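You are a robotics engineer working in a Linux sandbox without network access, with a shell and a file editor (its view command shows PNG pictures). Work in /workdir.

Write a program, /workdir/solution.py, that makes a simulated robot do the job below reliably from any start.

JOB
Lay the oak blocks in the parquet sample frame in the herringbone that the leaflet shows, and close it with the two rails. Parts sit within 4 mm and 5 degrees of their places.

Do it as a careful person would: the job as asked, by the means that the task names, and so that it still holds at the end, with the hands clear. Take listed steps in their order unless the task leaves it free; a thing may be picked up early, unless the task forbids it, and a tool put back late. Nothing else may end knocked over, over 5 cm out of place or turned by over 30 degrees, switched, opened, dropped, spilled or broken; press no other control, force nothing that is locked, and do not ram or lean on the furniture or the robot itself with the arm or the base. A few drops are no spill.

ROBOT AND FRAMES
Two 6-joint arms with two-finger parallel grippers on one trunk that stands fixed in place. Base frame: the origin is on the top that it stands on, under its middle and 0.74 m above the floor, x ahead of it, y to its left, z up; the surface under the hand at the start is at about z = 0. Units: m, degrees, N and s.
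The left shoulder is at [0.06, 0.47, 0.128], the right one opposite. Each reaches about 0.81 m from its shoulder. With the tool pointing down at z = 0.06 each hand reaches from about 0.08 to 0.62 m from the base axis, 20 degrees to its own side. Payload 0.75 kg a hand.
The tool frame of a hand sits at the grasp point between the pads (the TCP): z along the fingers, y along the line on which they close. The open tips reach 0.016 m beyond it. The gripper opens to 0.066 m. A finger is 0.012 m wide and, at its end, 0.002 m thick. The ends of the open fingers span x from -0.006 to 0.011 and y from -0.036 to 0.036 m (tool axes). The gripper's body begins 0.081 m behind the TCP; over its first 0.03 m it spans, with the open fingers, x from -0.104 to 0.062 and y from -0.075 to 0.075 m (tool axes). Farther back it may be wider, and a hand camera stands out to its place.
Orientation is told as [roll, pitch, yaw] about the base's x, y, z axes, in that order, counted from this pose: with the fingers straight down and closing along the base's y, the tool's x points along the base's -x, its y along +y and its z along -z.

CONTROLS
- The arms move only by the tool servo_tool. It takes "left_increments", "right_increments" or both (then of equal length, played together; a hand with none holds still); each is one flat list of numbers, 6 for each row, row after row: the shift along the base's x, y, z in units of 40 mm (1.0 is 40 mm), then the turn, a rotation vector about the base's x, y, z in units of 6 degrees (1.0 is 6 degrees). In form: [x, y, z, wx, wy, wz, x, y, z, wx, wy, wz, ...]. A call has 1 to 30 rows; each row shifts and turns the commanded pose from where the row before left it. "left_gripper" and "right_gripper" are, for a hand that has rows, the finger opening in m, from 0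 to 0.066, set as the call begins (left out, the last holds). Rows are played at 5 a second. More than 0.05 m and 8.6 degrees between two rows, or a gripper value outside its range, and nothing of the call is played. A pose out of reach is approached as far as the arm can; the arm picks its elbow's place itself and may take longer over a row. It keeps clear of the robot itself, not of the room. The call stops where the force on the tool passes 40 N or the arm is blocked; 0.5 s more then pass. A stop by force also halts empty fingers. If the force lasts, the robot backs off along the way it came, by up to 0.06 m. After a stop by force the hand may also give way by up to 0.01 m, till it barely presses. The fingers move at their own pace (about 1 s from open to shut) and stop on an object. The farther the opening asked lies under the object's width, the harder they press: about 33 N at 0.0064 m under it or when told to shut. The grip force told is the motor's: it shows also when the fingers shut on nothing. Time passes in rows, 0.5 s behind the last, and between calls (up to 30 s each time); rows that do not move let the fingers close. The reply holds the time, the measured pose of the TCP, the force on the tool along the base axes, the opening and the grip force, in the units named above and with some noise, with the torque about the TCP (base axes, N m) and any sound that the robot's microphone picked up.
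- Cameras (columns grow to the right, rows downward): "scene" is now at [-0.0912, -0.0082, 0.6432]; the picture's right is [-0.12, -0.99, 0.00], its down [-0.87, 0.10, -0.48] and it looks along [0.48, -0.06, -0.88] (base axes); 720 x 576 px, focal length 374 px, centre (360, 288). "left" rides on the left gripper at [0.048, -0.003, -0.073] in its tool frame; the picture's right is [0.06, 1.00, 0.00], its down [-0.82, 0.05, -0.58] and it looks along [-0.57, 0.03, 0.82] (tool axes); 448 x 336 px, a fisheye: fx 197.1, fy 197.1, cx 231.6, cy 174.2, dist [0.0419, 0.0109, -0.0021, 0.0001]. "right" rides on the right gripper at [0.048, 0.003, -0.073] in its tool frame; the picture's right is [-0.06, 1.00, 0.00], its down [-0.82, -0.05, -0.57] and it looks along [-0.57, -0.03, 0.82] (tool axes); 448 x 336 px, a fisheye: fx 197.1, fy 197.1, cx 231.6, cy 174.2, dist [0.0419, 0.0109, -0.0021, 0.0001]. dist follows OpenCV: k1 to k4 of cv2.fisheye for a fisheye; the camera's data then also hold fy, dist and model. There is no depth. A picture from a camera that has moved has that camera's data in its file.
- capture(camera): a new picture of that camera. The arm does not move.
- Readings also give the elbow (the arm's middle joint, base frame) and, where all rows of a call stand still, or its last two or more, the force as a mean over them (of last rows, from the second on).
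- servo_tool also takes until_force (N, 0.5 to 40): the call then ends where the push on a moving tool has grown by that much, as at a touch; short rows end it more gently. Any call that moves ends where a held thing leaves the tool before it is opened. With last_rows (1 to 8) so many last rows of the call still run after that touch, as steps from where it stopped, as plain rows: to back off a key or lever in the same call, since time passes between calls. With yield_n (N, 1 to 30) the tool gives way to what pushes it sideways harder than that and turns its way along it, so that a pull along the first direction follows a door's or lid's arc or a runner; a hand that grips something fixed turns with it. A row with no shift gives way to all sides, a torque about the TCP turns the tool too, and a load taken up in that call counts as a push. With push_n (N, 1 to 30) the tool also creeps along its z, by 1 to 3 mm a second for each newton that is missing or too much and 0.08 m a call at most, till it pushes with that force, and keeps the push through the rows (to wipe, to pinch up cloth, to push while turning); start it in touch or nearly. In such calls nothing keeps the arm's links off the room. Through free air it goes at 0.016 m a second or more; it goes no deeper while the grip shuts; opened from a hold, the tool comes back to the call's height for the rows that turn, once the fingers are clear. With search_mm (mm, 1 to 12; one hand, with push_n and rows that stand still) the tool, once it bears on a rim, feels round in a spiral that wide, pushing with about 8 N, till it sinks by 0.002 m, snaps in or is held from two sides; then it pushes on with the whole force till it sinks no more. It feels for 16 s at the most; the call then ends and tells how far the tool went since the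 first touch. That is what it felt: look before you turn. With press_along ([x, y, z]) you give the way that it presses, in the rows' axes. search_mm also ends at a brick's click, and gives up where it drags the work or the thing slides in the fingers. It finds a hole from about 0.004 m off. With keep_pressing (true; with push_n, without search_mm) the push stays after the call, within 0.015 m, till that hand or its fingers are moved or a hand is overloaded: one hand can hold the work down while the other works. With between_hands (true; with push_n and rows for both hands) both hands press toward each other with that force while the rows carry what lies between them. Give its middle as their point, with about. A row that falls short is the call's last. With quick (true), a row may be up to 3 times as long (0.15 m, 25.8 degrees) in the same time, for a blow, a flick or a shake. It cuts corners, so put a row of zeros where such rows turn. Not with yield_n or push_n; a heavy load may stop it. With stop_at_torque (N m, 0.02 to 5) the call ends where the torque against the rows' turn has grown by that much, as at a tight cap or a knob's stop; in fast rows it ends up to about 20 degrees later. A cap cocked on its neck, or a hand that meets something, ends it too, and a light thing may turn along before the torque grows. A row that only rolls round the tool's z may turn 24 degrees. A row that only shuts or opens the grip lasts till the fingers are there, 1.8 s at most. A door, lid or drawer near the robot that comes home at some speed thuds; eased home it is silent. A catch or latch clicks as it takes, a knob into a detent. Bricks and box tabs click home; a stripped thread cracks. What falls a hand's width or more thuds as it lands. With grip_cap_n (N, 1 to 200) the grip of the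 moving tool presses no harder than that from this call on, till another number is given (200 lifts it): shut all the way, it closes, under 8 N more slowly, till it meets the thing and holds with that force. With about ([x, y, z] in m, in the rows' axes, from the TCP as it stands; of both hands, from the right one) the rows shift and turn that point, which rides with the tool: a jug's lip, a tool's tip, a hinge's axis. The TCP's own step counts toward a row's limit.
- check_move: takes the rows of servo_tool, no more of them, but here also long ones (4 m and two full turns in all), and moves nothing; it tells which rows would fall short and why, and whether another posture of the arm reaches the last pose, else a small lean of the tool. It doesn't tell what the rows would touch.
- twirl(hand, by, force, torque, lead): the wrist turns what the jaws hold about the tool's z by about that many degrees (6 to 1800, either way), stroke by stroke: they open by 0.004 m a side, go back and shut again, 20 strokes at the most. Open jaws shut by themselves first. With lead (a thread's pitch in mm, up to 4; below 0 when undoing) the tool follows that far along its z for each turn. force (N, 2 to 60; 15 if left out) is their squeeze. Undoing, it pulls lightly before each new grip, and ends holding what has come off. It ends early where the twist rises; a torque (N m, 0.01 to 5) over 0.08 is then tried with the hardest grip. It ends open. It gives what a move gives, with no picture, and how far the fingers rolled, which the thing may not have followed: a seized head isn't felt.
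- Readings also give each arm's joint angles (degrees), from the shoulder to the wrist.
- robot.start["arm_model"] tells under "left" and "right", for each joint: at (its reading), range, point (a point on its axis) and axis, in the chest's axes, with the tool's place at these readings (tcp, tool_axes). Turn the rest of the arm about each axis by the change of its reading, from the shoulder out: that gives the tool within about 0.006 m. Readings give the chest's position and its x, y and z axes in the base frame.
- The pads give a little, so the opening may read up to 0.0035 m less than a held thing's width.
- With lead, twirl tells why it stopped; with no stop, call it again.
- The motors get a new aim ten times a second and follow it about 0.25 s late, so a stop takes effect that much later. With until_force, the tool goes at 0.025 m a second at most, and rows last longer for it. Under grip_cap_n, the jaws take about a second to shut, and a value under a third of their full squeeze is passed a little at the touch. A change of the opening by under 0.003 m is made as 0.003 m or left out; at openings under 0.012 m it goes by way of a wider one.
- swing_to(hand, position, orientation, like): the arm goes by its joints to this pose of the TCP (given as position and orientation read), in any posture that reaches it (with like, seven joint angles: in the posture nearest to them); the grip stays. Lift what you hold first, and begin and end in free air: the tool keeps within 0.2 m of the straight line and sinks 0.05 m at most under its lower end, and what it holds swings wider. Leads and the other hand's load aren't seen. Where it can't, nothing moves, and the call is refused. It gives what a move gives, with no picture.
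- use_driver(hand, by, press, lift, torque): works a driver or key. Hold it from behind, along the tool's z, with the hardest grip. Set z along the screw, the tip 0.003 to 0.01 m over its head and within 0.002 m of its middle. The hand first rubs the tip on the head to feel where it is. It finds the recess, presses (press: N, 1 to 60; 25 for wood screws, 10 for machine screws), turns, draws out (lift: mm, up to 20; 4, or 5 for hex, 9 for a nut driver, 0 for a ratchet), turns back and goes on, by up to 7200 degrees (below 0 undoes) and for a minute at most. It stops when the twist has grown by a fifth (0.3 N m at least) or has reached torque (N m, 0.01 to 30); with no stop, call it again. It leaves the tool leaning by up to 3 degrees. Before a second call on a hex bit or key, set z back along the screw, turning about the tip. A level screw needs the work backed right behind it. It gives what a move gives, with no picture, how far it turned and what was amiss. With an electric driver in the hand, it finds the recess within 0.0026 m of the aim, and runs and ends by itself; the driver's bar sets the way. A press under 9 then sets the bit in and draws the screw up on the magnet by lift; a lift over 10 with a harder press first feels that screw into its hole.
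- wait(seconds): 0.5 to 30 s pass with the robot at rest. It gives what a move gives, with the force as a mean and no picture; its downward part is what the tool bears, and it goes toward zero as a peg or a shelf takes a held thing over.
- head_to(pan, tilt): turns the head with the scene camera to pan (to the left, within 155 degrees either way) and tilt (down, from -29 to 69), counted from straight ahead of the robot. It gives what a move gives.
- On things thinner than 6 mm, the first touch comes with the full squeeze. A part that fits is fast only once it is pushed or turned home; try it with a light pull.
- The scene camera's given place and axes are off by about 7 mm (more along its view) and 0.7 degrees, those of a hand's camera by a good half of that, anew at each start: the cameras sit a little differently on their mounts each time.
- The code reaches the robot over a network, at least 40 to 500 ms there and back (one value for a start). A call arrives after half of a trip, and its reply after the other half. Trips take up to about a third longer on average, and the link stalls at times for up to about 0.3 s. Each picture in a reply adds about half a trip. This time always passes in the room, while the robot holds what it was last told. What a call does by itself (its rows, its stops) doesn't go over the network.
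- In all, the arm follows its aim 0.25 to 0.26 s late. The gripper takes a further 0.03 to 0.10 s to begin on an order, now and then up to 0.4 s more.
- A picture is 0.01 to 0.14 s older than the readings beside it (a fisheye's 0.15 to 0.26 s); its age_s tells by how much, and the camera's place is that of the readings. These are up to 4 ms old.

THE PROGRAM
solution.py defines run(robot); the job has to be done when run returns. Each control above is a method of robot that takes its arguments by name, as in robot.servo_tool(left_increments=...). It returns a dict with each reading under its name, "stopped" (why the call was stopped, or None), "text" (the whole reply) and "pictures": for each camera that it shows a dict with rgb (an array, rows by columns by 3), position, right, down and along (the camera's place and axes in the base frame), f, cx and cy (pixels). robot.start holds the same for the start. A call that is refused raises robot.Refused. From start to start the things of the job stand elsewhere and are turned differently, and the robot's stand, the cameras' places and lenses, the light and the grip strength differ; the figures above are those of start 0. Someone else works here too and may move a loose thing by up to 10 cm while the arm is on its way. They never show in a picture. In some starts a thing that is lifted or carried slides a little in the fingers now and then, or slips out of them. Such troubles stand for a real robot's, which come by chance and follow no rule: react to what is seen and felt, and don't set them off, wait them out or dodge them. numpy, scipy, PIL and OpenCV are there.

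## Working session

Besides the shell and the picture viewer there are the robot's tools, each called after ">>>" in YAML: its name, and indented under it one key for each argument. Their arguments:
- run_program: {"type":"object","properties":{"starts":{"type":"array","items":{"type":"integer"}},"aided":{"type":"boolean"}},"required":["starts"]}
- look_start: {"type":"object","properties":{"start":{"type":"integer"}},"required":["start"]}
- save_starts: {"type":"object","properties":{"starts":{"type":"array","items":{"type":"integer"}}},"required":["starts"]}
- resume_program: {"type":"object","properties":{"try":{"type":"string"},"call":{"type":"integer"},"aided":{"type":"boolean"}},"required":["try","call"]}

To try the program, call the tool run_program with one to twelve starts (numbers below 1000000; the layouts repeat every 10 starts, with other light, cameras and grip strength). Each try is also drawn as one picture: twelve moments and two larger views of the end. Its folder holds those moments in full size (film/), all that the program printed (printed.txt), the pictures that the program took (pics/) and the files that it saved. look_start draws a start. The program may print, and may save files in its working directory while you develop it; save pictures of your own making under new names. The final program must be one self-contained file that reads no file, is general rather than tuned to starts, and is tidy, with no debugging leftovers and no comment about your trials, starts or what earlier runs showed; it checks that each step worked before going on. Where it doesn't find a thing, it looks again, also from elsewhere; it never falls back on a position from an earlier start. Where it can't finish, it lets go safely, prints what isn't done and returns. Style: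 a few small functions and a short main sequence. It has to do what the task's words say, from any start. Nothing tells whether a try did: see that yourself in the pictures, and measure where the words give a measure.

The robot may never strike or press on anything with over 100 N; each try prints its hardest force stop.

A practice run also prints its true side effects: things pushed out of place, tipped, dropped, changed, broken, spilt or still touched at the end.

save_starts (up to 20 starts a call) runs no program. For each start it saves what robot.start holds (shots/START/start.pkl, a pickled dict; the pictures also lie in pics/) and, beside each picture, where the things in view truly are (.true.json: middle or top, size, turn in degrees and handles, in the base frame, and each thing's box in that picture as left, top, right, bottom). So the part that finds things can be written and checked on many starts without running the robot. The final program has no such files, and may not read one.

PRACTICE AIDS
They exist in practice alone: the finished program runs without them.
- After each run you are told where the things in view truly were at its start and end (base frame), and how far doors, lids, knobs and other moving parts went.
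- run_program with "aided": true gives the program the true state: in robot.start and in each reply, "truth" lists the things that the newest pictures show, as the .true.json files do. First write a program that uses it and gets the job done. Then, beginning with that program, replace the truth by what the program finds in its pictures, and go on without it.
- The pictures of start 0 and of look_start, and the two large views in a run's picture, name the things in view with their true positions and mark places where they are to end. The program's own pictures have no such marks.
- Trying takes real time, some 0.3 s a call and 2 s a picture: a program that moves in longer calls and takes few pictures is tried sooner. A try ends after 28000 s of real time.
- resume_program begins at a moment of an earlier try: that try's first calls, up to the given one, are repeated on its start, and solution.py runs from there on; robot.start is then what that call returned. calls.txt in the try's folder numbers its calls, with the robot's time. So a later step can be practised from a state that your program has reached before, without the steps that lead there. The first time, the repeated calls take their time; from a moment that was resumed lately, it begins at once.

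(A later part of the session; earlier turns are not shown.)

```bash
cd /workdir; cat src/g_work.py src/h_main.py
```

```text
# ---------------------------------------------------------------- picking up and putting down

DEEP, SHALLOW = 14 * MM, 8 * MM
LEANS = np.array([(0, 0, 0), (9, 0, 0), (-9, 0, 0), (0, 20, 0), (0, -20, 0), (0, 35, 0), (0, -35, 0)])
PALM = np.array([(x, y, -0.081) for x in (-0.104, 0.062) for y in (-0.085, 0.085)])


def finger_outline(opening, depth):
    """Points on the outer faces of both fingers, this far up from their tips, in the axes of the tips."""
    y = opening / 2 + 2 * MM + 0.3 * depth
    return np.array([(x, side * y, 0) for x in (-8 * MM, 0, 8 * MM) for side in (1, -1)])


def palm_is_clear(bench, tool, part):
    corners = apply(tool, PALM)
    return corners[:, 2].min() > 0.08 or min(corners[:, 2].min(), bench.room(corners, part).min()) > 10 * MM


def in_line(tool, other):
    """Whether two poses of the tool differ by little but a shift along the fingers."""
    between = inv(tool) @ other
    return norm(between[:2, 3]) + 0.1 * norm(between[:3, 1:3] - np.eye(3)[:, 1:]).max() < 0.013


def best_grip(bench, arm, part, depth):
    """The tool's pose and opening with the most room around the fingers, near the part's middle, or None."""
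    grips, tool, slide = [], arm.tool, min(part.size[0] / 2 - 14 * MM, 48 * MM)
    spare = np.arange(3, 12.5, 1.5) * MM
    for T, along, lean, deep in product(same_poses(part), np.linspace(-slide, slide, 9), LEANS, (depth, 5.5 * MM)):
        tips = T @ pose((along, 0, part.size[2] / 2 - deep), lean * DEG)
        hold, fingers = tips @ GRIP, apply(tips, [finger_outline(part.size[1] + 2 * s, deep) for s in spare])
        margins = np.minimum(bench.room(fingers, part).min(1) + 2 * MM, spare) * (fingers[..., 2].min(1) > MM)
        cost = 0.2 * abs(along) + MM * (abs(arm.roll(hold)) / 2 + 1.2 * norm(lean) + 9 * (deep < depth))
        cost += 0.15 * max(apply(hold, PALM)[:, 0].max() - 0.49, 0)
        cost += 8 * MM * sum(in_line(hold, aim) for aim in bench.failed_aims) + MM * norm(gap(tool, hold)[3:])
        if margins.max() > 1.5 * MM:
            grips.append((cost - margins.max(), hold, part.size[1] + 2 * spare[margins.argmax()]))
    for _, hold, opening in sorted(grips, key=lambda grip: grip[0]):
        if palm_is_clear(bench, hold, part) and arm.reaches(hold, drawn_back(hold, 0.06)):
            return hold, opening
    return None


def approach(bench, arm, part, depth):
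    """Hover over the part and measure it, till the grip that it calls for lies right under the hand."""
    grip = best_grip(bench, arm, part, depth)
    for _ in range(4):
        if grip is None:
            break
        bench.travel(arm, drawn_back(grip[0], depth + 30 * MM), OPEN)
        bench.look(arm, part)
        grip = best_grip(bench, arm, part, depth)
        if grip and arm.miss(drawn_back(grip[0], depth + 30 * MM)) < 28 * MM:
            return grip
    raise Trouble(f"there is no room to grip the {name_of(part)}")


def pick(bench, arm, part, depth):
    """Take the part by its sides, with the fingertips this deep under its top."""
    hold, opening = approach(bench, arm, part, depth)
    arm.settle(drawn_back(hold, depth + 7 * MM), 2.5 * MM, opening=opening)
    if not arm.settle(hold, 2.5 * MM, tries=3) and arm.miss(hold) > 4 * MM:
        raise Trouble(f"the fingers did not get down around the {name_of(part)}")
    arm.grip(0)
    if part.wood == "rail" and (arm.opening < RAIL - 2.3 * MM) != on_edge(part):
        part.size = part.rolled().size
    held = inv(arm.tool) @ part.T
    arm.load, arm.in_hand = part, pose(held[:3, 3] * (1, 0, 1), (0, np.arctan2(held[0, 2], held[2, 2]), 0))
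    if not arm.holds():
        arm.load = None
        raise Trouble(f"the fingers did not close on the {name_of(part)}")
    arm.move(raised(hold, 25 * MM), speed=0.08)
    bench.look(arm)


def let_go(arm):
    """Open the fingers a little and draw them back."""
    part, tool, depth = arm.load, arm.tool, arm.depth()
    part.T, arm.load = tool @ arm.in_hand, None
    arm.grip(arm.opening + 7 * MM)
    arm.move(drawn_back(tool, depth + 12 * MM), speed=0.06)


def lower(arm, T, margin):
    """Lower the held part straight to this pose; tells whether it got all the way down."""
    goal = T @ inv(arm.in_hand)
    arm.settle(raised(goal, THICK + 5 * MM), np.clip(0.55 * margin, 1.5 * MM, 3 * MM), arm.load.size[0] / 2, tries=8)
    arm.move(raised(goal, 3 * MM), speed=0.04, touching=True)
    for press in (1.5 * MM, 3 * MM):
        if arm.tool[2, 3] < goal[2, 3] + 8 * MM:
            arm.move(raised(goal, -press), speed=0.03, touching=True)
        if arm.tool[2, 3] < goal[2, 3] + press:
            return True
    return False


def free_spot(bench, arm):
    """A pose for the held part on the table, clear of everything; a part on edge leans so far that it will topple."""
    part, spots = arm.load, []
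    leans = np.array([-1, 1]) * (np.arctan2(*part.size[1:]) + 12 * DEG) if on_edge(part) else [0]
    places = list(product((0.135, 0.15), np.arange(-0.08, 0.081, 0.02), [np.pi / 2]))
    places += product(np.arange(0.24, 0.4, 0.03), arm.side * np.arange(0.22, 0.56, 0.03), [0])
    for (x, y, yaw), half_turn, lean in product(places, (0, np.pi), leans):
        T = flat(x, y, 0, yaw + half_turn) @ pose(turn=(lean, 0, 0))
        T = raised(T, -part.at(T).corners()[:, 2].min())
        room = bench.room(apply(flat(x, y, THICK / 2, yaw), part.section()), part).min() - 0.03 * (lean != 0)
        cost = 0.02 * abs(y) + MM * abs(arm.roll(T @ GRIP)) + 0.05 * (lean != 0 and x < 0.2)
        spots.append((cost - min(room, 0.025), T))
    for _, T in sorted(spots, key=lambda spot: spot[0]):
        tool = T @ inv(arm.in_hand)
        if palm_is_clear(bench, tool, part) and arm.reaches(tool, raised(tool, 0.05)):
            return T
    raise Trouble(f"there is no room to put the {name_of(part)} down")


def put_aside(bench, arm):
    """Put the held part down flat on the table, if possible where both hands reach it."""
    part, spot = arm.load, free_spot(bench, arm)
    bench.travel(arm, raised(spot, FLOOR + THICK + HEADROOM) @ inv(arm.in_hand))
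    with suppress(Trouble):
        bench.look(arm)
    if arm.load:
        lower(arm, spot, 10 * MM)
        let_go(arm)
    if on_edge(part):
        part.size = part.rolled().size
        raise Trouble(f"the {name_of(part)} lay on its edge and was turned over")
    part.T = flat(*part.centre[:2], THICK / 2, yaw_of(part.T))


def heading(place):
    """The part's pose at a place such that the hand's camera looks toward the walls."""
    return place.T @ flat(yaw=np.pi / 2) if np.isclose(place.size[0], place.size[1]) else place.T


def reaches_place(arm, place):
    return arm.reaches(*(flat(0, y, z) @ heading(place) @ GRIP for y, z in product((0, -0.015), (0, 0.05))))


def well_held(arm):
    """Whether the part sits in the fingers as it must to be laid: flat, near its middle and not too shallow."""
    square = abs(arm.in_hand[0, 2]) < 7 * DEG and not on_edge(arm.load)
    return square and abs(arm.in_hand[0, 3]) < 30 * MM and arm.depth() > 4 * MM


def look_at_load(bench, arm):
    bench.look(arm)
    if not well_held(arm):
        raise Trouble(f"the {name_of(arm.load)} has slid in the fingers")


def bring(bench, part, place, depth):
    """Carry the part to above its place; by way of the table where that takes the other hand or a better grip."""
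    for _ in range(3):
        arms = [arm for arm in bench.arms if best_grip(bench, arm, part, depth)]
        if not arms:
            raise Trouble(f"no hand can take the {name_of(part)}")
        arm = min(arms, key=lambda arm: norm(arm.shoulder - place.centre) - reaches_place(arm, place))
        direct = reaches_place(arm, place) and part.level and not on_edge(part)
        pick(bench, arm, part, depth if direct else DEEP)
        if direct and well_held(arm):
            bench.travel(arm, raised(heading(place), THICK + HEADROOM) @ inv(arm.in_hand))
            return arm
        put_aside(bench, arm)
    raise Trouble(f"the {name_of(part)} could not be brought to its place")


def take_over(bench, arm, *goals):
    """This arm if it reaches the goals, else the other one."""
    for arm in [arm] + bench.arms:
        if arm.reaches(*goals):
            return arm
    raise Trouble("neither hand reaches that far")


def point_at(bench, arm, goal, clearance):
    """Bring the shut fingertips to this far over the goal."""
    if norm(gap(arm.tool, goal)[:3]) > 0.2 or abs(gap(arm.tool, goal)[5]) > 100 * DEG:
        bench.travel(arm, raised(goal, 0.05), OPEN)
        bench.look(arm)
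    arm.move(raised(goal, clearance + 8 * MM), opening=0)
    arm.settle(raised(goal, clearance), 2.5 * MM)


def inspect(bench, arm, part, doubt=3 * MM):
    """Measure a part in the frame from over its outer corner, where both of its free sides show."""
    extent = np.abs(bench.frame[:3, :2].T @ part.T[:3, :3]) @ np.minimum(part.size, 0.13)
    above = upright(*(part.centre - bench.frame[:3, :2] @ extent / 2.4)[:2], 0.075, yaw_of(bench.frame) + 45 * DEG)
    arm = take_over(bench, arm, above)
    bench.travel(arm, above, OPEN)
    bench.look(arm, part, doubt)
    return arm


def nearest_arm(bench, box):
    return min(bench.arms, key=lambda arm: norm(arm.shoulder - box.centre))


# ---------------------------------------------------------------- laying the blocks

def landing(bench, arm, place):
    """The pose close to its place at which the held block and the fingers go down with the most room, and that room."""
    part = arm.load
    fingers = apply(inv(GRIP @ arm.in_hand), finger_outline(part.size[1], arm.depth())) * (1, 1, 0)
    points = np.vstack([part.section(), fingers]) + (0, 0, 3 * MM)
    steps = -np.r_[2:9, 10:16, 18:33:2] * MM
    shifts = np.array([(x, y) for x in steps for y in steps if max(x, y) > -16 * MM]) @ bench.frame[:3, :2].T
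    best = (-np.inf, None, 0)
    for turn in np.arange(-9, 10, 1.5) * DEG:
        T = heading(place) @ flat(yaw=turn)
        margin = bench.room(apply(T, points) + shifts[:, None], part).min(1)
        score = np.minimum(margin, 5 * MM) - 0.04 * norm(shifts) - 0.003 * abs(turn)
        if score.max() > best[0]:
            best = (score.max(), pose(shifts[score.argmax()]) @ T, margin[score.argmax()])
    if best[2] < 0.5 * MM:
        raise Trouble(f"there is no room for the {name_of(part)} at its place")
    return best[1:]


def set_in(bench, arm, place):
    """Set the held block down on the board next to its place."""
    part = arm.load
    for _ in range(4):
        look_at_load(bench, arm)
        T, margin = landing(bench, arm, place)
        if lower(arm, T, margin):
            let_go(arm)
            part.T = flat(*part.centre[:2], T[2, 3], yaw_of(part.T))
            return
        arm.move(raised(T, THICK + 12 * MM) @ inv(arm.in_hand), speed=0.06)
    raise Trouble(f"the {name_of(part)} did not go down to the board")


def push_line(bench, part, place, axis):
    """The tool's poses behind the part and a little beyond where the part is home, along an axis of the frame."""
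    way, aside, yaw = bench.frame[:3, axis], bench.frame[:3, 1 - axis], yaw_of(heading(place))
    stout = 8 * MM if abs(flat(yaw=yaw)[:3, 0] @ way) > 0.7 else 5 * MM
    fingers, best = apply(flat(yaw=yaw), finger_outline(0, 4 * MM)), (-MM, None)
    for offset in np.arange(-14, 15, 2) * MM:
        line = part.centre + aside * offset
        face = line - way * (0.2 - cast(line - way * 0.2, way[None], [part])[0][0])
        to_go = (place.centre - face) @ way - np.abs(way @ place.T[:3, :3]) @ place.size / 2
        start, end = face - way * (stout + 6 * MM), face + way * (to_go - stout + 4 * MM) + aside * MM
        room = bench.room(np.linspace(start, face - way * stout, 3)[:, None] + fingers, part).min()
        if min(room, 4.5 * MM) - 0.05 * abs(offset) > best[0]:
            best = (min(room, 4.5 * MM) - 0.05 * abs(offset), (upright(*start, yaw), upright(*end, yaw)))
    if best[1] is None:
        raise Trouble(f"there is no room to push the {name_of(part)}")
    return best[1]


def push(bench, arm, part, place, axis):
    """Push the block home along one axis of the frame with the shut fingertips."""
    start, end = push_line(bench, part, place, axis)
    arm = take_over(bench, arm, start, end, raised(start, 0.05))
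    point_at(bench, arm, start, 18 * MM)
    if not arm.settle(start, 3 * MM, tries=3):
        raise Trouble(f"the fingers did not get down behind the {name_of(part)}")
    arm.move(end, speed=0.03, touching=True)
    way = bench.frame[:3, axis]
    back = pose(-10 * MM * way) @ end
    arm.move(back, raised(back, 24 * MM), speed=0.08)
    part.T = flat(*part.centre + way * ((place.centre - part.centre) @ way), yaw_of(heading(place)))
    return arm


def overhang(bench, part, place):
    """How far the part stands out from its place on the two open sides."""
    ours, theirs = (apply(inv(bench.frame), box.corners())[:, :2].min(0) for box in (part, place))
    return theirs - ours


def push_home(bench, arm, part, place, free_axes=(0, 1)):
    """Push the block on its long side and on its end, till the camera shows it home."""
    side = int(abs(heading(place)[:3, 1] @ bench.frame[:3, 1]) > 0.7)
    for allowed in np.array([1.0, 1.0, 1.3, 1.6, 2.0]) * MM:
        arm = inspect(bench, arm, part)
        axes = [axis for axis in (side, 1 - side) if axis in free_axes and overhang(bench, part, place)[axis] > allowed]
        if not axes and misfit(part, place) < 3.2 * MM:
            return
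        for axis in axes:
            arm = push(bench, arm, part, place, axis)
    raise Trouble(f"the {name_of(part)} does not go home")


def beside(bench, part, place):
    """Whether the block lies on the board so near its place that pushes get it there."""
    turn = min(norm(gap(T, place.T)[3:]) for T in same_poses(part))
    on_board = part.level and not on_edge(part) and abs(part.centre[2] - place.centre[2]) < 2 * MM
    return on_board and turn < 12 * DEG and misfit(part, place) < 0.04 and overhang(bench, part, place).min() > -3 * MM


def lay_block(bench, part, place):
    arm = nearest_arm(bench, place)
    if not beside(bench, part, place):
        hemmed_in = place.size[0] < 1.5 * CELL and min(place.distance(peg.centre) for peg in bench.pegs) < 20 * MM
        arm = bring(bench, part, place, SHALLOW if hemmed_in else DEEP)
        set_in(bench, arm, place)
    push_home(bench, arm, part, place)


# ---------------------------------------------------------------- closing with the rails

def rail_axes(bench, place):
    """The ways along a rail toward the wall at its end, across it toward the blocks, and up; each is 1 mm long."""
    along = place.T[:3, 0]
    return MM * np.array([along, bench.frame[:3, :2].sum(1) - along, (0, 0, 1)])


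def thread_rail(bench, arm, place):
    """Rest the held rail on its pegs, slide it up to the wall, then sideways till it sinks; tells whether it did."""
    look_at_load(bench, arm)
    axes, seat, depth = rail_axes(bench, place), place.T @ inv(arm.in_hand), arm.depth() / MM

    def slide(*offsets):
        arm.move(*(pose(offset @ axes) @ seat for offset in offsets), speed=0.015, touching=True)
        return np.linalg.solve(axes.T, gap(seat, arm.tool)[:3])

    arm.settle(pose((-7, -4.5, 25) @ axes) @ seat, 1.8 * MM, place.size[0] / 2, tries=6)
    along, across, height = slide((-7, -4.5, 12))
    if height < 17.5:
        along, across, rest = slide((-7, -4.5, 12), (6, -4.5, 12))
        for sweep in (6, -5, 5):
            _, across, height = slide((along - 0.3, across, 9), (along - 0.3, sweep, 6))
            if height < min(rest - 2, 10.5):
                slide((along - 0.5, 0, height))
                arm.load.T, arm.load = place.T, None
                arm.grip(arm.opening + 5 * MM)
                slide(*((along, sweep, depth + 2.5) for sweep in (0, 5, -4.5, 4, 0)))
                slide((along, 0, 30))
                return True
    slide((along - 2, across, THICK / MM + 12))
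    return False


def press_rail(bench, arm, place, offset):
    """Press the rail down with the shut fingertips, rocking it while it stands high; tells whether it is down."""
    top = apply(place.T, (offset, 0, THICK / 2))
    spot, across = upright(*top, yaw_of(place.T)), rail_axes(bench, place)[1]
    point_at(bench, arm, spot, 20 * MM)
    arm.move(raised(spot, -3 * MM), speed=0.03, touching=True)
    for _ in range(4):
        height = arm.tool[2, 3] - spot[2, 3]
        if height > 2.5 * MM:
            pressed = raised(spot, height - 7 * MM)
            arm.move(*(pose(sweep * across) @ pressed for sweep in (0, 5, -5, 0)), speed=0.015, touching=True)
    height = arm.tool[2, 3] - spot[2, 3]
    arm.move(raised(spot, 26 * MM), speed=0.06)
    return height < 2.5 * MM


def clear_seat(bench, place):
    """Push in any block that stands out into a rail's place."""
    axis = int(abs(rail_axes(bench, place)[1] @ bench.frame[:3, 1]) > MM / 2)
    for kind, part in bench.laid.items():
        home = bench.in_frame(kind)
        if kind in BLOCKS and place.distance(home.corners()).min() < 5 * MM:
            with suppress(Trouble):
                push_home(bench, nearest_arm(bench, home), part, home, [axis])
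    if any(kind not in bench.laid for kind in BLOCKS):
        raise Trouble("a block is missing from the frame")


def lay_rail(bench, part, place):
    arm = nearest_arm(bench, place)
    if on_edge(part) or misfit(part, place) > 4 * MM:
        clear_seat(bench, place)
        arm = bring(bench, part, place, SHALLOW)
        if not any(thread_rail(bench, arm, place) for _ in range(4)):
            raise Trouble(f"the {name_of(part)} does not find its pegs")
    reach = min(place.size[0] / 4, 0.06)
    if not any(all([press_rail(bench, arm, place, offset) for offset in (reach, -reach)]) for _ in range(2)):
        raise Trouble(f"the {name_of(part)} does not go down on its pegs")
    part.T = place.T
    inspect(bench, arm, part, MM)
    if misfit(part, place) > 2.5 * MM:
        raise Trouble(f"the {name_of(part)} is not on its pegs")
# ---------------------------------------------------------------- the job

def choose(bench, kind):
    """The loose part for this place: one that is in the way, else the one from the fitting side."""
    parts = sorted((p for p in bench.loose() if alike(p, kind)), key=lambda p: p.centre[1])
    places = sorted((p for p in PLACES if p not in bench.laid and alike(p, kind)), key=lambda p: p.centre[1])
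    if not parts:
        raise Trouble(f"no {name_of(kind)} is to be seen")
    in_the_way = [p for p in parts if p.centre[2] > THICK / 2 + MM or abs(p.centre[1]) < 0.1]
    if in_the_way:
        return min(in_the_way, key=lambda p: norm(p.centre - bench.in_frame(kind).centre))
    return parts[min(places.index(kind), len(parts) - 1)]


def examine(bench, part):
    """Find from above how a part lies that is only known roughly; it is dropped from the list if it does not show."""
    if part not in bench.parts:
        bench.parts.append(part)
    arm = nearest_arm(bench, part)
    out = part.centre[:2] - arm.shoulder[:2]
    x, y = arm.shoulder[:2] + out * np.clip(norm(out), 0.21, 0.55) / norm(out)
    try:
        bench.travel(arm, upright(min(x, 0.41), y, 0.11, yaw_of(bench.frame) + np.pi / 4 * (y < 0)), OPEN)
        bench.look(arm, part, 2 * MM, fallen=True)
    except Trouble:
        bench.parts = bench.others(part)[len(FRAME):]


def withdraw(bench):
    """Put down what is held, draw the fingers out from between things and park both hands."""
    for arm in bench.arms:
        if arm.load:
            put_aside(bench, arm)
        if tips_of(arm.tool)[2] < bench.ceiling() - 5 * MM:
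            arm.grip(arm.opening + 4 * MM * (arm.opening > 5 * MM))
            arm.move(drawn_back(arm.tool, 40 * MM), speed=0.06)
    for arm in bench.arms:
        bench.park(arm)


def take_stock(bench, suspect):
    """Look at everything anew, and closely at whatever is not where it was, or gave trouble."""
    withdraw(bench)
    if suspect in bench.loose():
        bench.forget(suspect)
    before = list(bench.parts)
    guesses = bench.survey()
    for part in [part for part in bench.parts if part not in before]:
        examine(bench, part)
    for guess in guesses:
        if any(alike(guess, kind) for kind in bench.missing()):
            examine(bench, guess)


def lay_all(bench):
    """Fill the places in the leaflet's order, starting a place over where a step fails."""
    part, setbacks = None, 0
    while len(bench.laid) < len(PLACES):
        try:
            take_stock(bench, part)
            kind = next(kind for kind in PLACES if kind not in bench.laid)
            part = choose(bench, kind)
            (lay_rail if kind in RAILS else lay_block)(bench, part, bench.in_frame(kind))
            bench.laid[kind] = part
        except Trouble as trouble:
            bench.failed_aims += [arm.aim for arm in bench.arms]
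            setbacks += 1
            if setbacks > 30:
                raise
            print(f"Trying again: {trouble}.")


def run(robot):
    bench = Bench(robot)
    try:
        for arm in bench.arms:
            arm.move(arm.park)
        bench.locate()
        for arm in bench.arms:
            bench.calibrate(arm)
        lay_all(bench)
    except (Trouble, robot.Refused) as trouble:
        print(f"Giving up: {trouble}.")
    for _ in range(3):
        with suppress(Trouble, robot.Refused):
            withdraw(bench)
    undone = [name_of(kind) for kind in PLACES if kind not in bench.laid]
    print("Not laid: " + ", ".join(undone) + "." if undone else "All blocks and both rails are in place.")
```

```bash
cd /workdir; for f in tmp/full.py tmp/devrun.py tmp/dev.py tmp/sub.py tmp/show.py tmp/x_drop.py; do echo "#### $f"; cat $f; done; cat /tmp/t6.py; ls runs
```

```text
#### tmp/full.py
import sys; sys.path.insert(0,'/workdir/tmp')
import devrun
_run,_stock=run,take_stock
def take_stock(bench,part):
    bench.robot.bench=bench;bench.robot.checkpoint();_stock(bench,part)
def run(robot):
    out=sys.stdout;sys.stdout=open('dev.txt','w',buffering=1)
    robot=devrun.Tap(robot);devrun.hook(globals(),robot)
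    try:
        if RESUME:
            bench=robot.restore('/workdir/runs/'+RESUME);resumed(bench)
        else: _run(robot)
    finally:
        robot.save();sys.stdout=out
        L=[l for l in open('dev.txt') if l.startswith(('Try','Giv','Not','All')) or 'MOVED' in l];print(''.join(L[:6]+L[6:][-2:]),len(L))
def resumed(bench):
    lay_all(bench);withdraw(bench);print('All done')
#### tmp/devrun.py
"""dev wrapper: logs all calls, annotates looks"""
import pickle,time,os,numpy as np,cv2
np.set_printoptions(linewidth=200,suppress=True,precision=1)
class Tap:
    def __init__(s,robot): s._r=robot;s.start=robot.start;s.Refused=robot.Refused;s.log=[('start',{},robot.start)];s.n=0;s.truth=robot.start.get('truth');s.t=0;s.pic=0;s.start0=robot.start;s.lenient=0;s.shut=-9;s.looks=[]
    def __getattr__(s,k):
        if k.startswith('__'): raise AttributeError(k)
        f=getattr(s._r,k)
        def g(**kw):
            s.n+=1;r=f(**kw);s.log.append((k,kw,r));s.t=r.get('time',s.t)
            if r.get('truth'):
                if s.truth and k=='servo_tool' and min(r[a+'_grip_width'] for a in('left','right'))>.005:
                    for t in r['truth']:
                        same=[u for u in s.truth if u['name']==t['name']];now=[u for u in r['truth'] if u['name']==t['name']]
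                        if len(same)==len(now) and min(np.linalg.norm(np.subtract(u['centre'],t['centre'])) for u in same)>.02 and abs(s.n-s.shut)>1 and t['centre'][2]<.03 and not any(0.012<r[a+'_grip_width']<.045 for a in('left','right')): print('   #',s.n,'MOVED',t['name'],t['centre'],t['yaw'],'t',s.t)
                s.truth=r['truth']
            if min(r.get(a+'_grip_width',1) for a in('left','right'))<.005: s.shut=s.n
            if r.get('stopped') or 'sound' in r['text'] or 'heard' in r['text'] or 'reach' in r['text']: print('   #',s.n,[l for l in r['text'].split('\n') if not l.startswith(('left_','right_','chest','head','truth','left j','right j','time'))])
            return r
        return g
    def __reduce__(s): return (int,())
    def save(s): pickle.dump(s.log,open('log.pkl','wb'));pickle.dump(s.looks,open('looks.pkl','wb'))
    def checkpoint(s):
        b=s.bench;bx=lambda l:[(x.wood,x.size,x.T) for x in l];P=s.G['PLACES']
        d=dict(start={k:v for k,v in s.start0.items() if k!='pictures'},frame=b.frame,fixed=bx(b.fixed),pegs=bx(b.pegs),parts=bx(b.parts),earlier=None if b.earlier is None else b.earlier.astype(np.float16),head=b.head,laid={P.index(k):b.parts.index(v) for k,v in b.laid.items()},
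            arms=[dict({k:v for k,v in vars(a).items() if k not in('robot','chain','load')},load=b.parts.index(a.load) if a.load else None) for a in b.arms])
        pickle.dump(d,open('cp%d.pkl'%s.n,'wb'));print('CHECKPOINT',s.n)
    def restore(s,f):
        d=pickle.load(open(f,'rb'));G=s.G;s.start=s.start0=d['start'];b=G['Bench'](s);bx=lambda l:[G['Box'](*x) for x in l]
        b.frame=d['frame'];b.fixed,b.pegs,b.parts=bx(d['fixed']),bx(d['pegs']),bx(d['parts'])
        b.earlier=None if d.get('earlier') is None else d['earlier'].astype(np.float32);b.head=d.get('head')
        b.laid={G['PLACES'][k]:b.parts[v] for k,v in d['laid'].items()}
        for a,e in zip(b.arms,d['arms']):
            vars(a).update(e);a.load=None if e['load'] is None else b.parts[e['load']]
        s.bench=b;return b
def truth_boxes(G,T):
    o=[]
    for t in T or []:
        if 'leaf' in t['name']: continue
        w='light' if 'light' in t['name'] else 'dark' if 'dark' in t['name'] else 'rail'
        b=G['Box'](w,np.array(t['size']),G['flat'](*t['centre'],t['yaw']*np.pi/180));b.tilt=t.get('tilt',0);o.append(b)
    return o
def draw(G,view,boxes,sc=2,others=()):
    im=cv2.resize(view.rgb[:,:,::-1].clip(0,255).astype(np.uint8),None,fx=sc,fy=sc,interpolation=cv2.INTER_CUBIC)
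    m=cv2.resize(view.clear,None,fx=sc,fy=sc,interpolation=cv2.INTER_NEAREST)
    im[(m==0)&(cv2.dilate(m,np.ones((3,3)))>0)]=(255,128,0)
    pts,n,st,*_=G['edge_points'](view,boxes,others,4)
    if len(pts):
        px=view.project(pts);off,ma=G['edge_evidence'](view,px,n,st,4);ok=((ma>0.12)&(np.abs(off)<1.2)).any(1)
        for p,o in zip(px,ok):
            cv2.circle(im,tuple(np.rint(((p+.5)*sc-.5)*8).astype(int)),8,(0,255,0) if o else (0,0,255),-1,cv2.LINE_AA,3)
    return im
def hook(G,tap):
    tap.G=G;B=G['Bench'];look=B.look;inv=G['inv'];os.makedirs('dbg',exist_ok=True);D=np.pi/180
    def rel(F,b):
        T=inv(F)@b.T;return np.r_[T[:3,3]*1e3,(G['yaw_of'](T)/D+45)%90-45]
    def vs_truth(bench,part):
        if not tap.truth: return ''
        TF=G['flat'](.4045,.1575 if bench.frame[1,3]>.11 else .0575)
        c=[b for b in truth_boxes(G,tap.truth) if b.wood==part.wood and abs(b.size.max()-part.size[0])<.012]
        if not c: return ' (not in truth)'
        b=min(c,key=lambda b:np.linalg.norm(rel(TF,b)[:3]-rel(bench.frame,part)[:3]))
        s=' est-true '+str(rel(bench.frame,part)-rel(TF,b))
        pl=min([p for p in G['PLACES'] if G['alike'](p,part)],key=lambda p:np.linalg.norm(p.centre*1e3-rel(TF,b)[:3]))
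        d=rel(TF,b)-rel(np.eye(4),pl)
        if np.linalg.norm(d[:2])<45: s+=' TRUE-PLACE '+str(d)
        s+=' tilt %s'%b.tilt if b.tilt else ''
        return s
    def look2(bench,arm,part=None,*a,**k):
        t0=time.process_time();T0=arm.tool;ok='FAIL';bench.tally=None;bench.load_tally=None;P0=part and (part.size,part.T)
        try:
            r=look(bench,arm,part,*a,**k);ok='';return r
        except G['Trouble']:
            if not getattr(tap,'lenient',0) or part is None or part.centre[2]<.015: raise
        finally:
          if getattr(bench,'tally',None) is not None:
            if arm.load: arm.load.T=arm.tool@arm.in_hand
            g=G['gap'](T0,arm.tool);tl=bench.tally
            s='%d look%d %s %s sup %.2f/%d corr %s'%(tap.n,tap.pic,arm.name[0],ok,G['support'](tl),sum(v[:,1].sum() for v in tl.values()),np.r_[g[:3]*1e3,g[3:]/D])
            if part: s+=' %s %d/%d+%d/%d'%(G['name_of'](part),*tl[part].ravel())+('' if part.level else ' TILT %.0f'%(np.arccos(part.T[2,2])/D))+(' EDGE' if G['on_edge'](part) else '')+vs_truth(bench,part)
            if arm.load:
                h=arm.in_hand@G['DOWN'];s+=' load %d/%d+%d/%d '%tuple(bench.load_tally[arm.load].ravel())+str(np.r_[h[:3,3]*1e3,G['gap'](np.eye(4),h)[3:]/D])+vs_truth(bench,arm.load)
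            print(s,'%.1fs'%(time.process_time()-t0))
            v=bench.view;tap.looks.append(dict(n=tap.n,T=v.T,P0=P0,fallen=k.get('fallen'),clear=np.packbits(v.clear),frame=bench.frame,arm=arm.name,boxes=[(b.wood,b.size,b.T) for b in bench.fixed+bench.parts],part=(bench.fixed+bench.parts).index(part) if part else None,load=(bench.fixed+bench.parts).index(arm.load) if arm.load else None))
            cv2.imwrite('dbg/%03d.jpg'%tap.pic,draw(G,bench.view,bench.fixed+bench.parts));tap.pic+=1
    B.look=look2
    A=G['Arm'];settle=A.settle
    def settle2(arm,goal,*a,**k):
        n=tap.n;r=settle(arm,goal,*a,**k);g=G['gap'](goal,arm.tool)
        if not r or tap.n-n>4: print('   settle',tap.n-n,r,np.r_[g[:3]*1e3,g[3:]/D])
        return r
    A.settle=settle2
    mm=A.measure_mount
    def mm2(arm):
        r=mm(arm);print('   mount',r,arm.errors[:3]*1e3,arm.errors[3:6]/D);return r
    A.measure_mount=mm2
#### tmp/dev.py
import sys,glob,pickle
def load(pattern='/workdir/src/*.py'):
    src='\n\n'.join(open(f).read() for f in sorted(glob.glob(pattern)))
    open('/tmp/_sol.py','w').write(src)
    sys.path.insert(0,'/tmp');import importlib,_sol;return importlib.reload(_sol)
S=load();globals().update({k:v for k,v in vars(S).items() if not k.startswith('__')})
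np.set_printoptions(linewidth=200,suppress=True,precision=2)
def truth_boxes(T):
    o=[]
    for t in T:
        if 'leaf' in t['name']: continue
        w='light' if 'light' in t['name'] else 'dark' if 'dark' in t['name'] else 'rail'
        o.append(Box(w,np.array(t['size']),flat(*t['centre'],t['yaw']*DEG)))
    return o
def draw(view,boxes,sc=2,others=()):
    im=cv2.resize(view.rgb[:,:,::-1].clip(0,255).astype(np.uint8),None,fx=sc,fy=sc,interpolation=cv2.INTER_CUBIC)
    m=cv2.resize(view.clear,None,fx=sc,fy=sc,interpolation=cv2.INTER_NEAREST)
    im[(m==0)&(cv2.dilate(m,np.ones((3,3)))>0)]=(255,128,0)
    pts,n,st,*_=edge_points(view,boxes,others,4)
    if len(pts):
        px=view.project(pts);off,ma=edge_evidence(view,px,n,st,4);ok=((ma>0.15)&(np.abs(off)<1)).any(1)
        for p,o in zip(px,ok):
            cv2.circle(im,tuple(np.rint(((p+.5)*sc-.5)*8).astype(int)),8,(0,255,0) if o else (0,0,255),-1,cv2.LINE_AA,3)
    return im
def montage(ims,cols,f='/workdir/tmp/a.png'):
    h=max(i.shape[0] for i in ims);w=max(i.shape[1] for i in ims)
    ims=[np.pad(i,((0,h-i.shape[0]),(0,w-i.shape[1]),(0,0))) for i in ims]
    while len(ims)%cols: ims.append(np.zeros_like(ims[0]))
    cv2.imwrite(f,np.vstack([np.hstack(ims[i:i+cols]) for i in range(0,len(ims),cols)]))
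def looks_of(run):
    log=pickle.load(open(f'/workdir/runs/{run}/log.pkl','rb'));out=[]
    for L in pickle.load(open(f'/workdir/runs/{run}/looks.pkl','rb')):
        v=View(log[L['n']][2]['pictures'][L['arm']]);v.T=L['T'];v.clear=np.unpackbits(L['clear']).reshape(v.clear.shape)
        bs=[Box(*b) for b in L['boxes']];L['truth']=log[L['n']][2].get('truth')
        out.append((v,bs,L))
    return out
def bench_at(run,n):
    import devrun
    class R: Refused=KeyError;start={}
    t=devrun.Tap(R);t.G=vars(S);return t.restore(f'/workdir/runs/{run}/cp{n}.pkl')
#### tmp/sub.py
def sub(f,a,b):
    f='/workdir/src/'+f;s=open(f).read();assert s.count(a)==1,(f,a,s.count(a));open(f,'w').write(s.replace(a,b))
def between(f,a,b,new):
    f='/workdir/src/'+f;s=open(f).read();i=s.index(a);j=s.index(b,i) if b else len(s);open(f,'w').write(s[:i]+new+s[j:])
#### tmp/show.py
import sys;sys.path.insert(0,'/workdir/tmp')
from dev import *
ims=[]
for a in sys.argv[1:]:
    run,idx=a.split(':');LL=looks_of(run)
    for i in idx.split(','):
        v,bs,L=LL[int(i)];im=draw(v,bs);cv2.putText(im,f'{run}:{i}',(5,20),0,.7,(0,255,255),2);ims.append(im)
montage(ims,2)
#### tmp/x_drop.py

import os
_rng=np.random.default_rng(int(os.getcwd().split('start')[-1])+1000*int(os.getcwd().split('/')[-1][:3]));_send=Arm.send;_P=0.22
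def _send2(arm,commands,opening=None):
    if arm.load and len(commands)>9 and norm(commands[0][:2,3]-commands[-1][:2,3])>.08 and _rng.random()<_P:
        k=int(len(commands)*_rng.uniform(.3,1.05));_send(arm,commands[:k],opening)
        part,arm.load=arm.load,None;print('INJECT drop',name_of(part),(arm.tool@arm.in_hand)[:3,3]*1e3,'call',arm.robot.n)
        _send(arm,[arm.command]*2,arm.opening+8*MM);arm.load=part;_send(arm,[arm.command]*4,0)
    return _send(arm,commands,opening)
Arm.send=_send2
import sys;sys.path.insert(0,'/workdir/tmp')
from dev import *
b=bench_at('030_start122',702);a=b.arms[0]
print(a.tool,'\n',a.q/DEG,'\n',a.chain.limits/DEG,a.roll(a.tool)/DEG,a.load)
# landing for the square
v,bs,L=looks_of('030_start18')[91]
import os;print(sorted(os.listdir('runs/030_start18'))[:40])
b=bench_at('030_start18',672);b.parts=bs[3:];a=b.arms[1];a.load=bs[L['load']]
a.in_hand=pose(MM*np.r_[.2,1.2,16.2])@DOWN;print(a.depth())
pl=b.in_frame(BLOCKS[11]);T,m=landing(b,a,pl);print((inv(b.frame)@T)[:3,3]*1e3-BLOCKS[11].centre*1e3,yaw_of(inv(b.frame)@T)/DEG,m)
for p in b.parts:
    if norm(p.centre-pl.centre)<.1: print(name_of(p),apply(inv(b.frame),p.corners()).min(0)*1e3,apply(inv(b.frame),p.corners()).max(0)*1e3)
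002_start1
003_start1
004_start1
004_start4
005_start1
005_start4
006_start1
007_start1
008_start1
008_start4
009_start1
009_start10
010_start1
011_start10
011_start4
012_start4
013_start4
014_start4
015_start1
015_start4
016_start4
017_start10
018_start10
019_start10
019_start13
020_start10
021_start10
021_start13
022_start10
023_start10
023_start11
023_start12
023_start15
023_start16
023_start17
024_start10
024_start11
024_start12
024_start15
024_start16
024_start17
025_start14
025_start18
025_start19
025_start23
030_start122
030_start133
030_start146
030_start151
030_start169
030_start18
```

View /workdir/start0/pics/000_scene.png

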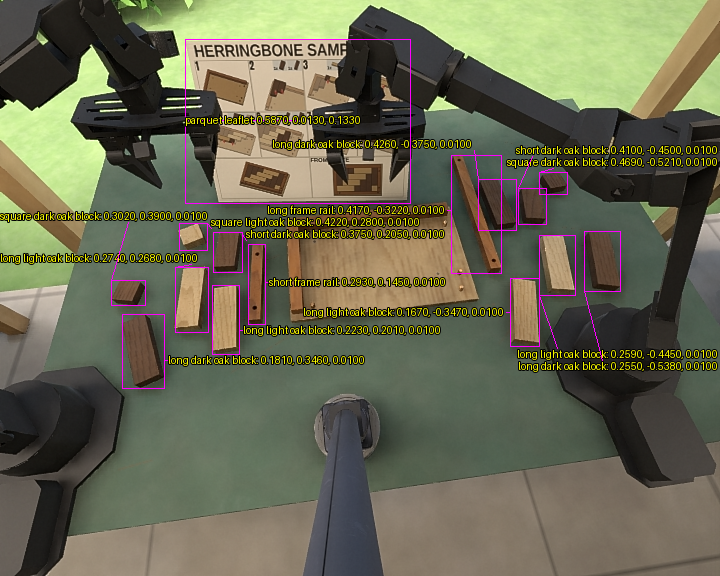

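```bash
cd /workdir; python /tmp/t6.py; grep -n "square light" -A3 runs/030_start18/dev.txt | cut -c1-220 | head -60
```

```text
[[ 0.   1.   0.   0.1]
 [ 0.9 -0.   0.5 -0. ]
 [ 0.5  0.  -0.9  0. ]
 [ 0.   0.   0.   1. ]] 
 [ 82.6  61.7  29.   -4.  117.6  -9.2] 
 [[-171. -100.    6. -171. -101. -171.]
 [ 171.   66.  174.  171.  122.  171.]] -10.258772699502115 None
['calls.txt', 'cp116.pkl', 'cp157.pkl', 'cp212.pkl', 'cp257.pkl', 'cp311.pkl', 'cp357.pkl', 'cp397.pkl', 'cp42.pkl', 'cp434.pkl', 'cp474.pkl', 'cp509.pkl', 'cp544.pkl', 'cp581.pkl', 'cp672.pkl', 'cp723.pkl', 'cp77.pkl', 'dbg', 'dev.txt', 'film', 'film.png', 'log.pkl', 'looks.pkl', 'pics', 'printed.txt', 'solution.py']
0.009800000000000001
[ -6. -26.   0.] 175.49999999999997 0.0017368952084800826
long dark block [-166.9 -250.5   12. ] [ -41.3 -208.8   32. ]
long dark block [-125.6 -292.2   12. ] [   0.1 -250.3   32. ]
short dark block [-166.7 -208.8   12. ] [ -83.  -167.1   32. ]
square light block [-166.6 -292.8   48.4] [-125.  -251.2   68.4]
87:514 look72 l  sup 0.98/212 corr [ 0.1  0.3  0.3 -0.   0.   0. ] square light block 30/30+58/58 est-true [ 0.5  2.8  0.  -0.3] 0.1s
88-520 look73 l  sup 0.88/98 corr [ 0.1  0.1  0.3 -0.  -0.1  0. ] load 10/12+59/59 [ 2.7 -0.2 11.1 -0.1  0.1 -0.1] est-true [ 1.1  3.   0.3 -0.3] 0.1s
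89-524 look74 l  sup 0.94/199 corr [-0.6 -0.5  0.4 -0.1  0.1  0.1] load 10/13+59/59 [ 1.9  0.3 11.1 -0.1  0.3 -0.1] est-true [-0.1 -0.8 -0.1  0.2] 0.1s
90:535 look75 r  sup 0.97/503 corr [-0.3  0.   0.6  0.1 -0.   0. ] square light block 45/45+45/45 est-true [-0.8 -0.3  0.   0.5] 0.3s
91-541 look76 r  sup 0.99/299 corr [-0.2  0.2  0.5 -0.  -0.   0. ] load 14/18+59/59 [ 3.8 -0.5 18.2 -0.1  0.5 -0.1] est-true [-0.5  0.6 -0.5  0.2] tilt 1 0.2s
92:INJECT drop square light block [160.6 -26.6  57.9] call 542
93:   # 543 MOVED square light oak block [0.171, -0.029, 0.01] -52.0 t 954.5
94:Trying again: the square light block slipped out of the right hand.
95-CHECKPOINT 544
96:551 look77 r  sup 0.92/600 corr [ 0.4 -0.1 -0.   0.  -0.1 -0. ] square light block 30/31+32/32 TILT 4 est-true [ 0.1  0.6 -0.9  0.3] 1.1s
97:555 look78 r  sup 0.95/614 corr [-0.2  0.1 -0.1  0.  -0.  -0. ] square light block 45/45+44/44 TILT 1 est-true [-0.7  0.2 -0.1  0.8] 0.3s
98-561 look79 r  sup 0.96/365 corr [-0.   0.  -0.1 -0.  -0.  -0. ] load 4/7+48/48 [-4.2  0.4 10.4  0.2 -0.1  0.1] est-true [-0.4  0.3  0.1 -0.1] 0.2s
99-564 look80 r  sup 0.90/208 corr [ 0.1  0.   0.3 -0.   0.   0. ] load 8/9+60/61 [-4.5  1.1 10.5  0.4 -0.   0.2] est-true [-0.8 -0.1 -0.   0.4] tilt 1 0.1s
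100:572 look81 r  sup 0.91/350 corr [ 0.   0.   0.1 -0.   0.   0. ] square light block 31/31+60/60 est-true [-0.5 -0.5  0.  -0. ] 0.3s
101-578 look82 r  sup 0.94/185 corr [-0.2  0.1  0.6 -0.   0.  -0. ] load 13/15+60/60 [ 2.7  1.2 15.8 -0.1  0.1  0.4] est-true [-0.5  0.1  0.2  0.4] 0.1s
102:INJECT drop square light block [213.  -86.1  60.2] call 579
103:   # 580 MOVED square light oak block [0.192, -0.063, 0.018] 91.0 t 1018.3
104:Trying again: the square light block slipped out of the right hand.
105-CHECKPOINT 581
106:599 look83 r  sup 0.93/658 corr [ 0.5  0.3  0.1  0.  -0.  -0. ] square light block 30/32+30/32 TILT 8 est-true [-2.4 -0.4  0.9  0.3] tilt 26 1.0s
107:602 look84 r  sup 0.95/588 corr [-0.4  0.1  0.1  0.  -0.1  0. ] square light block 43/43+38/43 TILT 22 est-true [-1.2  0.7  1.   0.7] tilt 26 0.2s
108:605 look85 r  sup 0.91/563 corr [ 0.   0.   0.4 -0.   0.  -0.1] square light block 32/32+47/50 TILT 25 est-true [-0.5  0.2  0.6  0.4] tilt 26 0.2s
109:608 look86 r  sup 0.91/585 corr [-0.2  0.  -0.4 -0.1 -0.1 -0. ] square light block 36/46+45/46 TILT 27 est-true [-0.4  0.3  0.8 -0.7] tilt 26 0.2s
110-614 look87 r  sup 0.83/259 corr [-0.2  0.4  0.2  0.1  0.   0. ] load 9/12+19/59 [-3.7 -0.3 12.6 -0.1  0.3  0.2] est-true [-0.4  0.9  0.1 -0.2] tilt 26 0.2s
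111-618 look88 r  sup 0.89/222 corr [ 0.3 -0.8 -0.6 -0.1 -0.   0. ] load 10/12+59/59 [-3.9  1.1 13.2 -0.3  0.5  0.3] est-true [-1.   1.1 -0.2 -0.4] tilt 1 0.1s
112:626 look89 r  sup 0.93/353 corr [-0.5  0.4 -0.3 -0.  -0.   0. ] square light block 31/31+60/60 est-true [-0.6 -0.2  0.  -0.4] 0.3s
113-633 look90 r  sup 0.92/178 corr [-0.3  0.1  0.6 -0.   0.1 -0. ] load 13/13+59/59 [ 1.5  0.8 16.5 -0.1 -0.   0.3] est-true [-0.3  0.5  0.6  0.2] 0.1s
114-637 look91 r  sup 0.97/245 corr [ 0.1  0.3 -0.5  0.  -0.   0. ] load 8/8+47/47 [ 0.2  1.2 16.2 -0.1 -0.   0.3] est-true [-0.3 -0.5  0.4 -0. ] TRUE-PLACE [ 0.4 -0.4 36.   0. ] 0.2s
115-642 look92 r  sup 0.95/248 corr [ 0.2  0.2  0.3  0.  -0.   0.1] load 7/9+40/45 [ 0.3  1.3 15.9 -0.3 -0.   0.6] est-true [-0.   0.4 -0.1 -0.1] TRUE-PLACE [ -6.6 -26.4  32.   -5. ] tilt 1 0.2s
--
117:656 look94 r  sup 0.92/582 corr [ 0.2 -0.2  0.3  0.   0.  -0. ] square light block 27/27+28/28 est-true [0.1 0.3 0.  0.4] TRUE-PLACE [-5.6 -7.4  0.   0. ] 0.2s
118-659 look95 r  sup 0.95/363 corr [ 0.1  0.1  0.1 -0.  -0.  -0. ] 0.1s
119:672 look96 r  sup 0.93/587 corr [ 0.  -0.3  0.2  0.1  0.1  0. ] square light block 27/27+33/38 est-true [-0.1  0.1  0.  -0.2] TRUE-PLACE [-0.6 -0.4  0.   0. ] 0.2s
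120-CHECKPOINT 672
121-678 look97 r  sup 0.95/604 corr [ 0.2 -0.  -0.1  0.   0.   0. ] long dark block 63/69+21/21 est-true [0.4 0.1 0.  0. ] TRUE-PLACE [-1.  -1.4  0.   0. ] 0.2s
122-686 look98 r  sup 0.97/611 corr [ 0.1 -0.2 -0.1 -0.   0.   0. ] long dark block 66/68+21/21 est-true [ 0.4  0.2  0.  -0.1] TRUE-PLACE [-1.  -0.4  0.   0. ] 0.2s
123:689 look99 r  sup 0.94/581 corr [-0.   0.   0.2  0.  -0.  -0. ] square light block 27/27+31/36 est-true [-0.1  0.2  0.  -0.1] TRUE-PLACE [-0.6 -0.4  0.   0. ] 0.2s
124-694 look100 l  sup 0.96/447 corr [ 0.5 -1.  -0.3  0.  -0.1 -0. ] short rail 115/115+6/6 est-true [ 1.1  0.9  0.  -0.3] 0.2s
125-701 look101 l  sup 0.96/232 corr [ 0.3 -0.5  0.3  0.  -0.1 -0.1] load 78/84+7/7 [ 1.3  0.1 11.3  0.  -0.3  0. ] est-true [ 1.9  1.2 -0.5  0. ] 0.1s
126-704 look102 l  sup 0.97/210 corr [ 0.1  0.   0.7 -0.   0.1  0.1] load 79/83+7/7 [ 0.9 -0.  11.6  0.  -0.5  0.1] est-true [-0.5 -1.3 -0.6  0.1] tilt 1 0.3s
--
134:736 look107 r  sup 0.96/578 corr [-0.3 -0.1  0.   0.  -0.   0. ] square light block 27/27+33/36 est-true [-0.1  0.1  0.  -0.3] TRUE-PLACE [-0.6 -0.4  0.   0. ] 0.2s
135-739 look108 r  sup 0.93/592 corr [-0.1  0.4  0.2 -0.1 -0.  -0. ] short rail 117/117+6/6 TILT 5 est-true [ 1.4  2.4 -2.4 -0.2] 0.4s
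```

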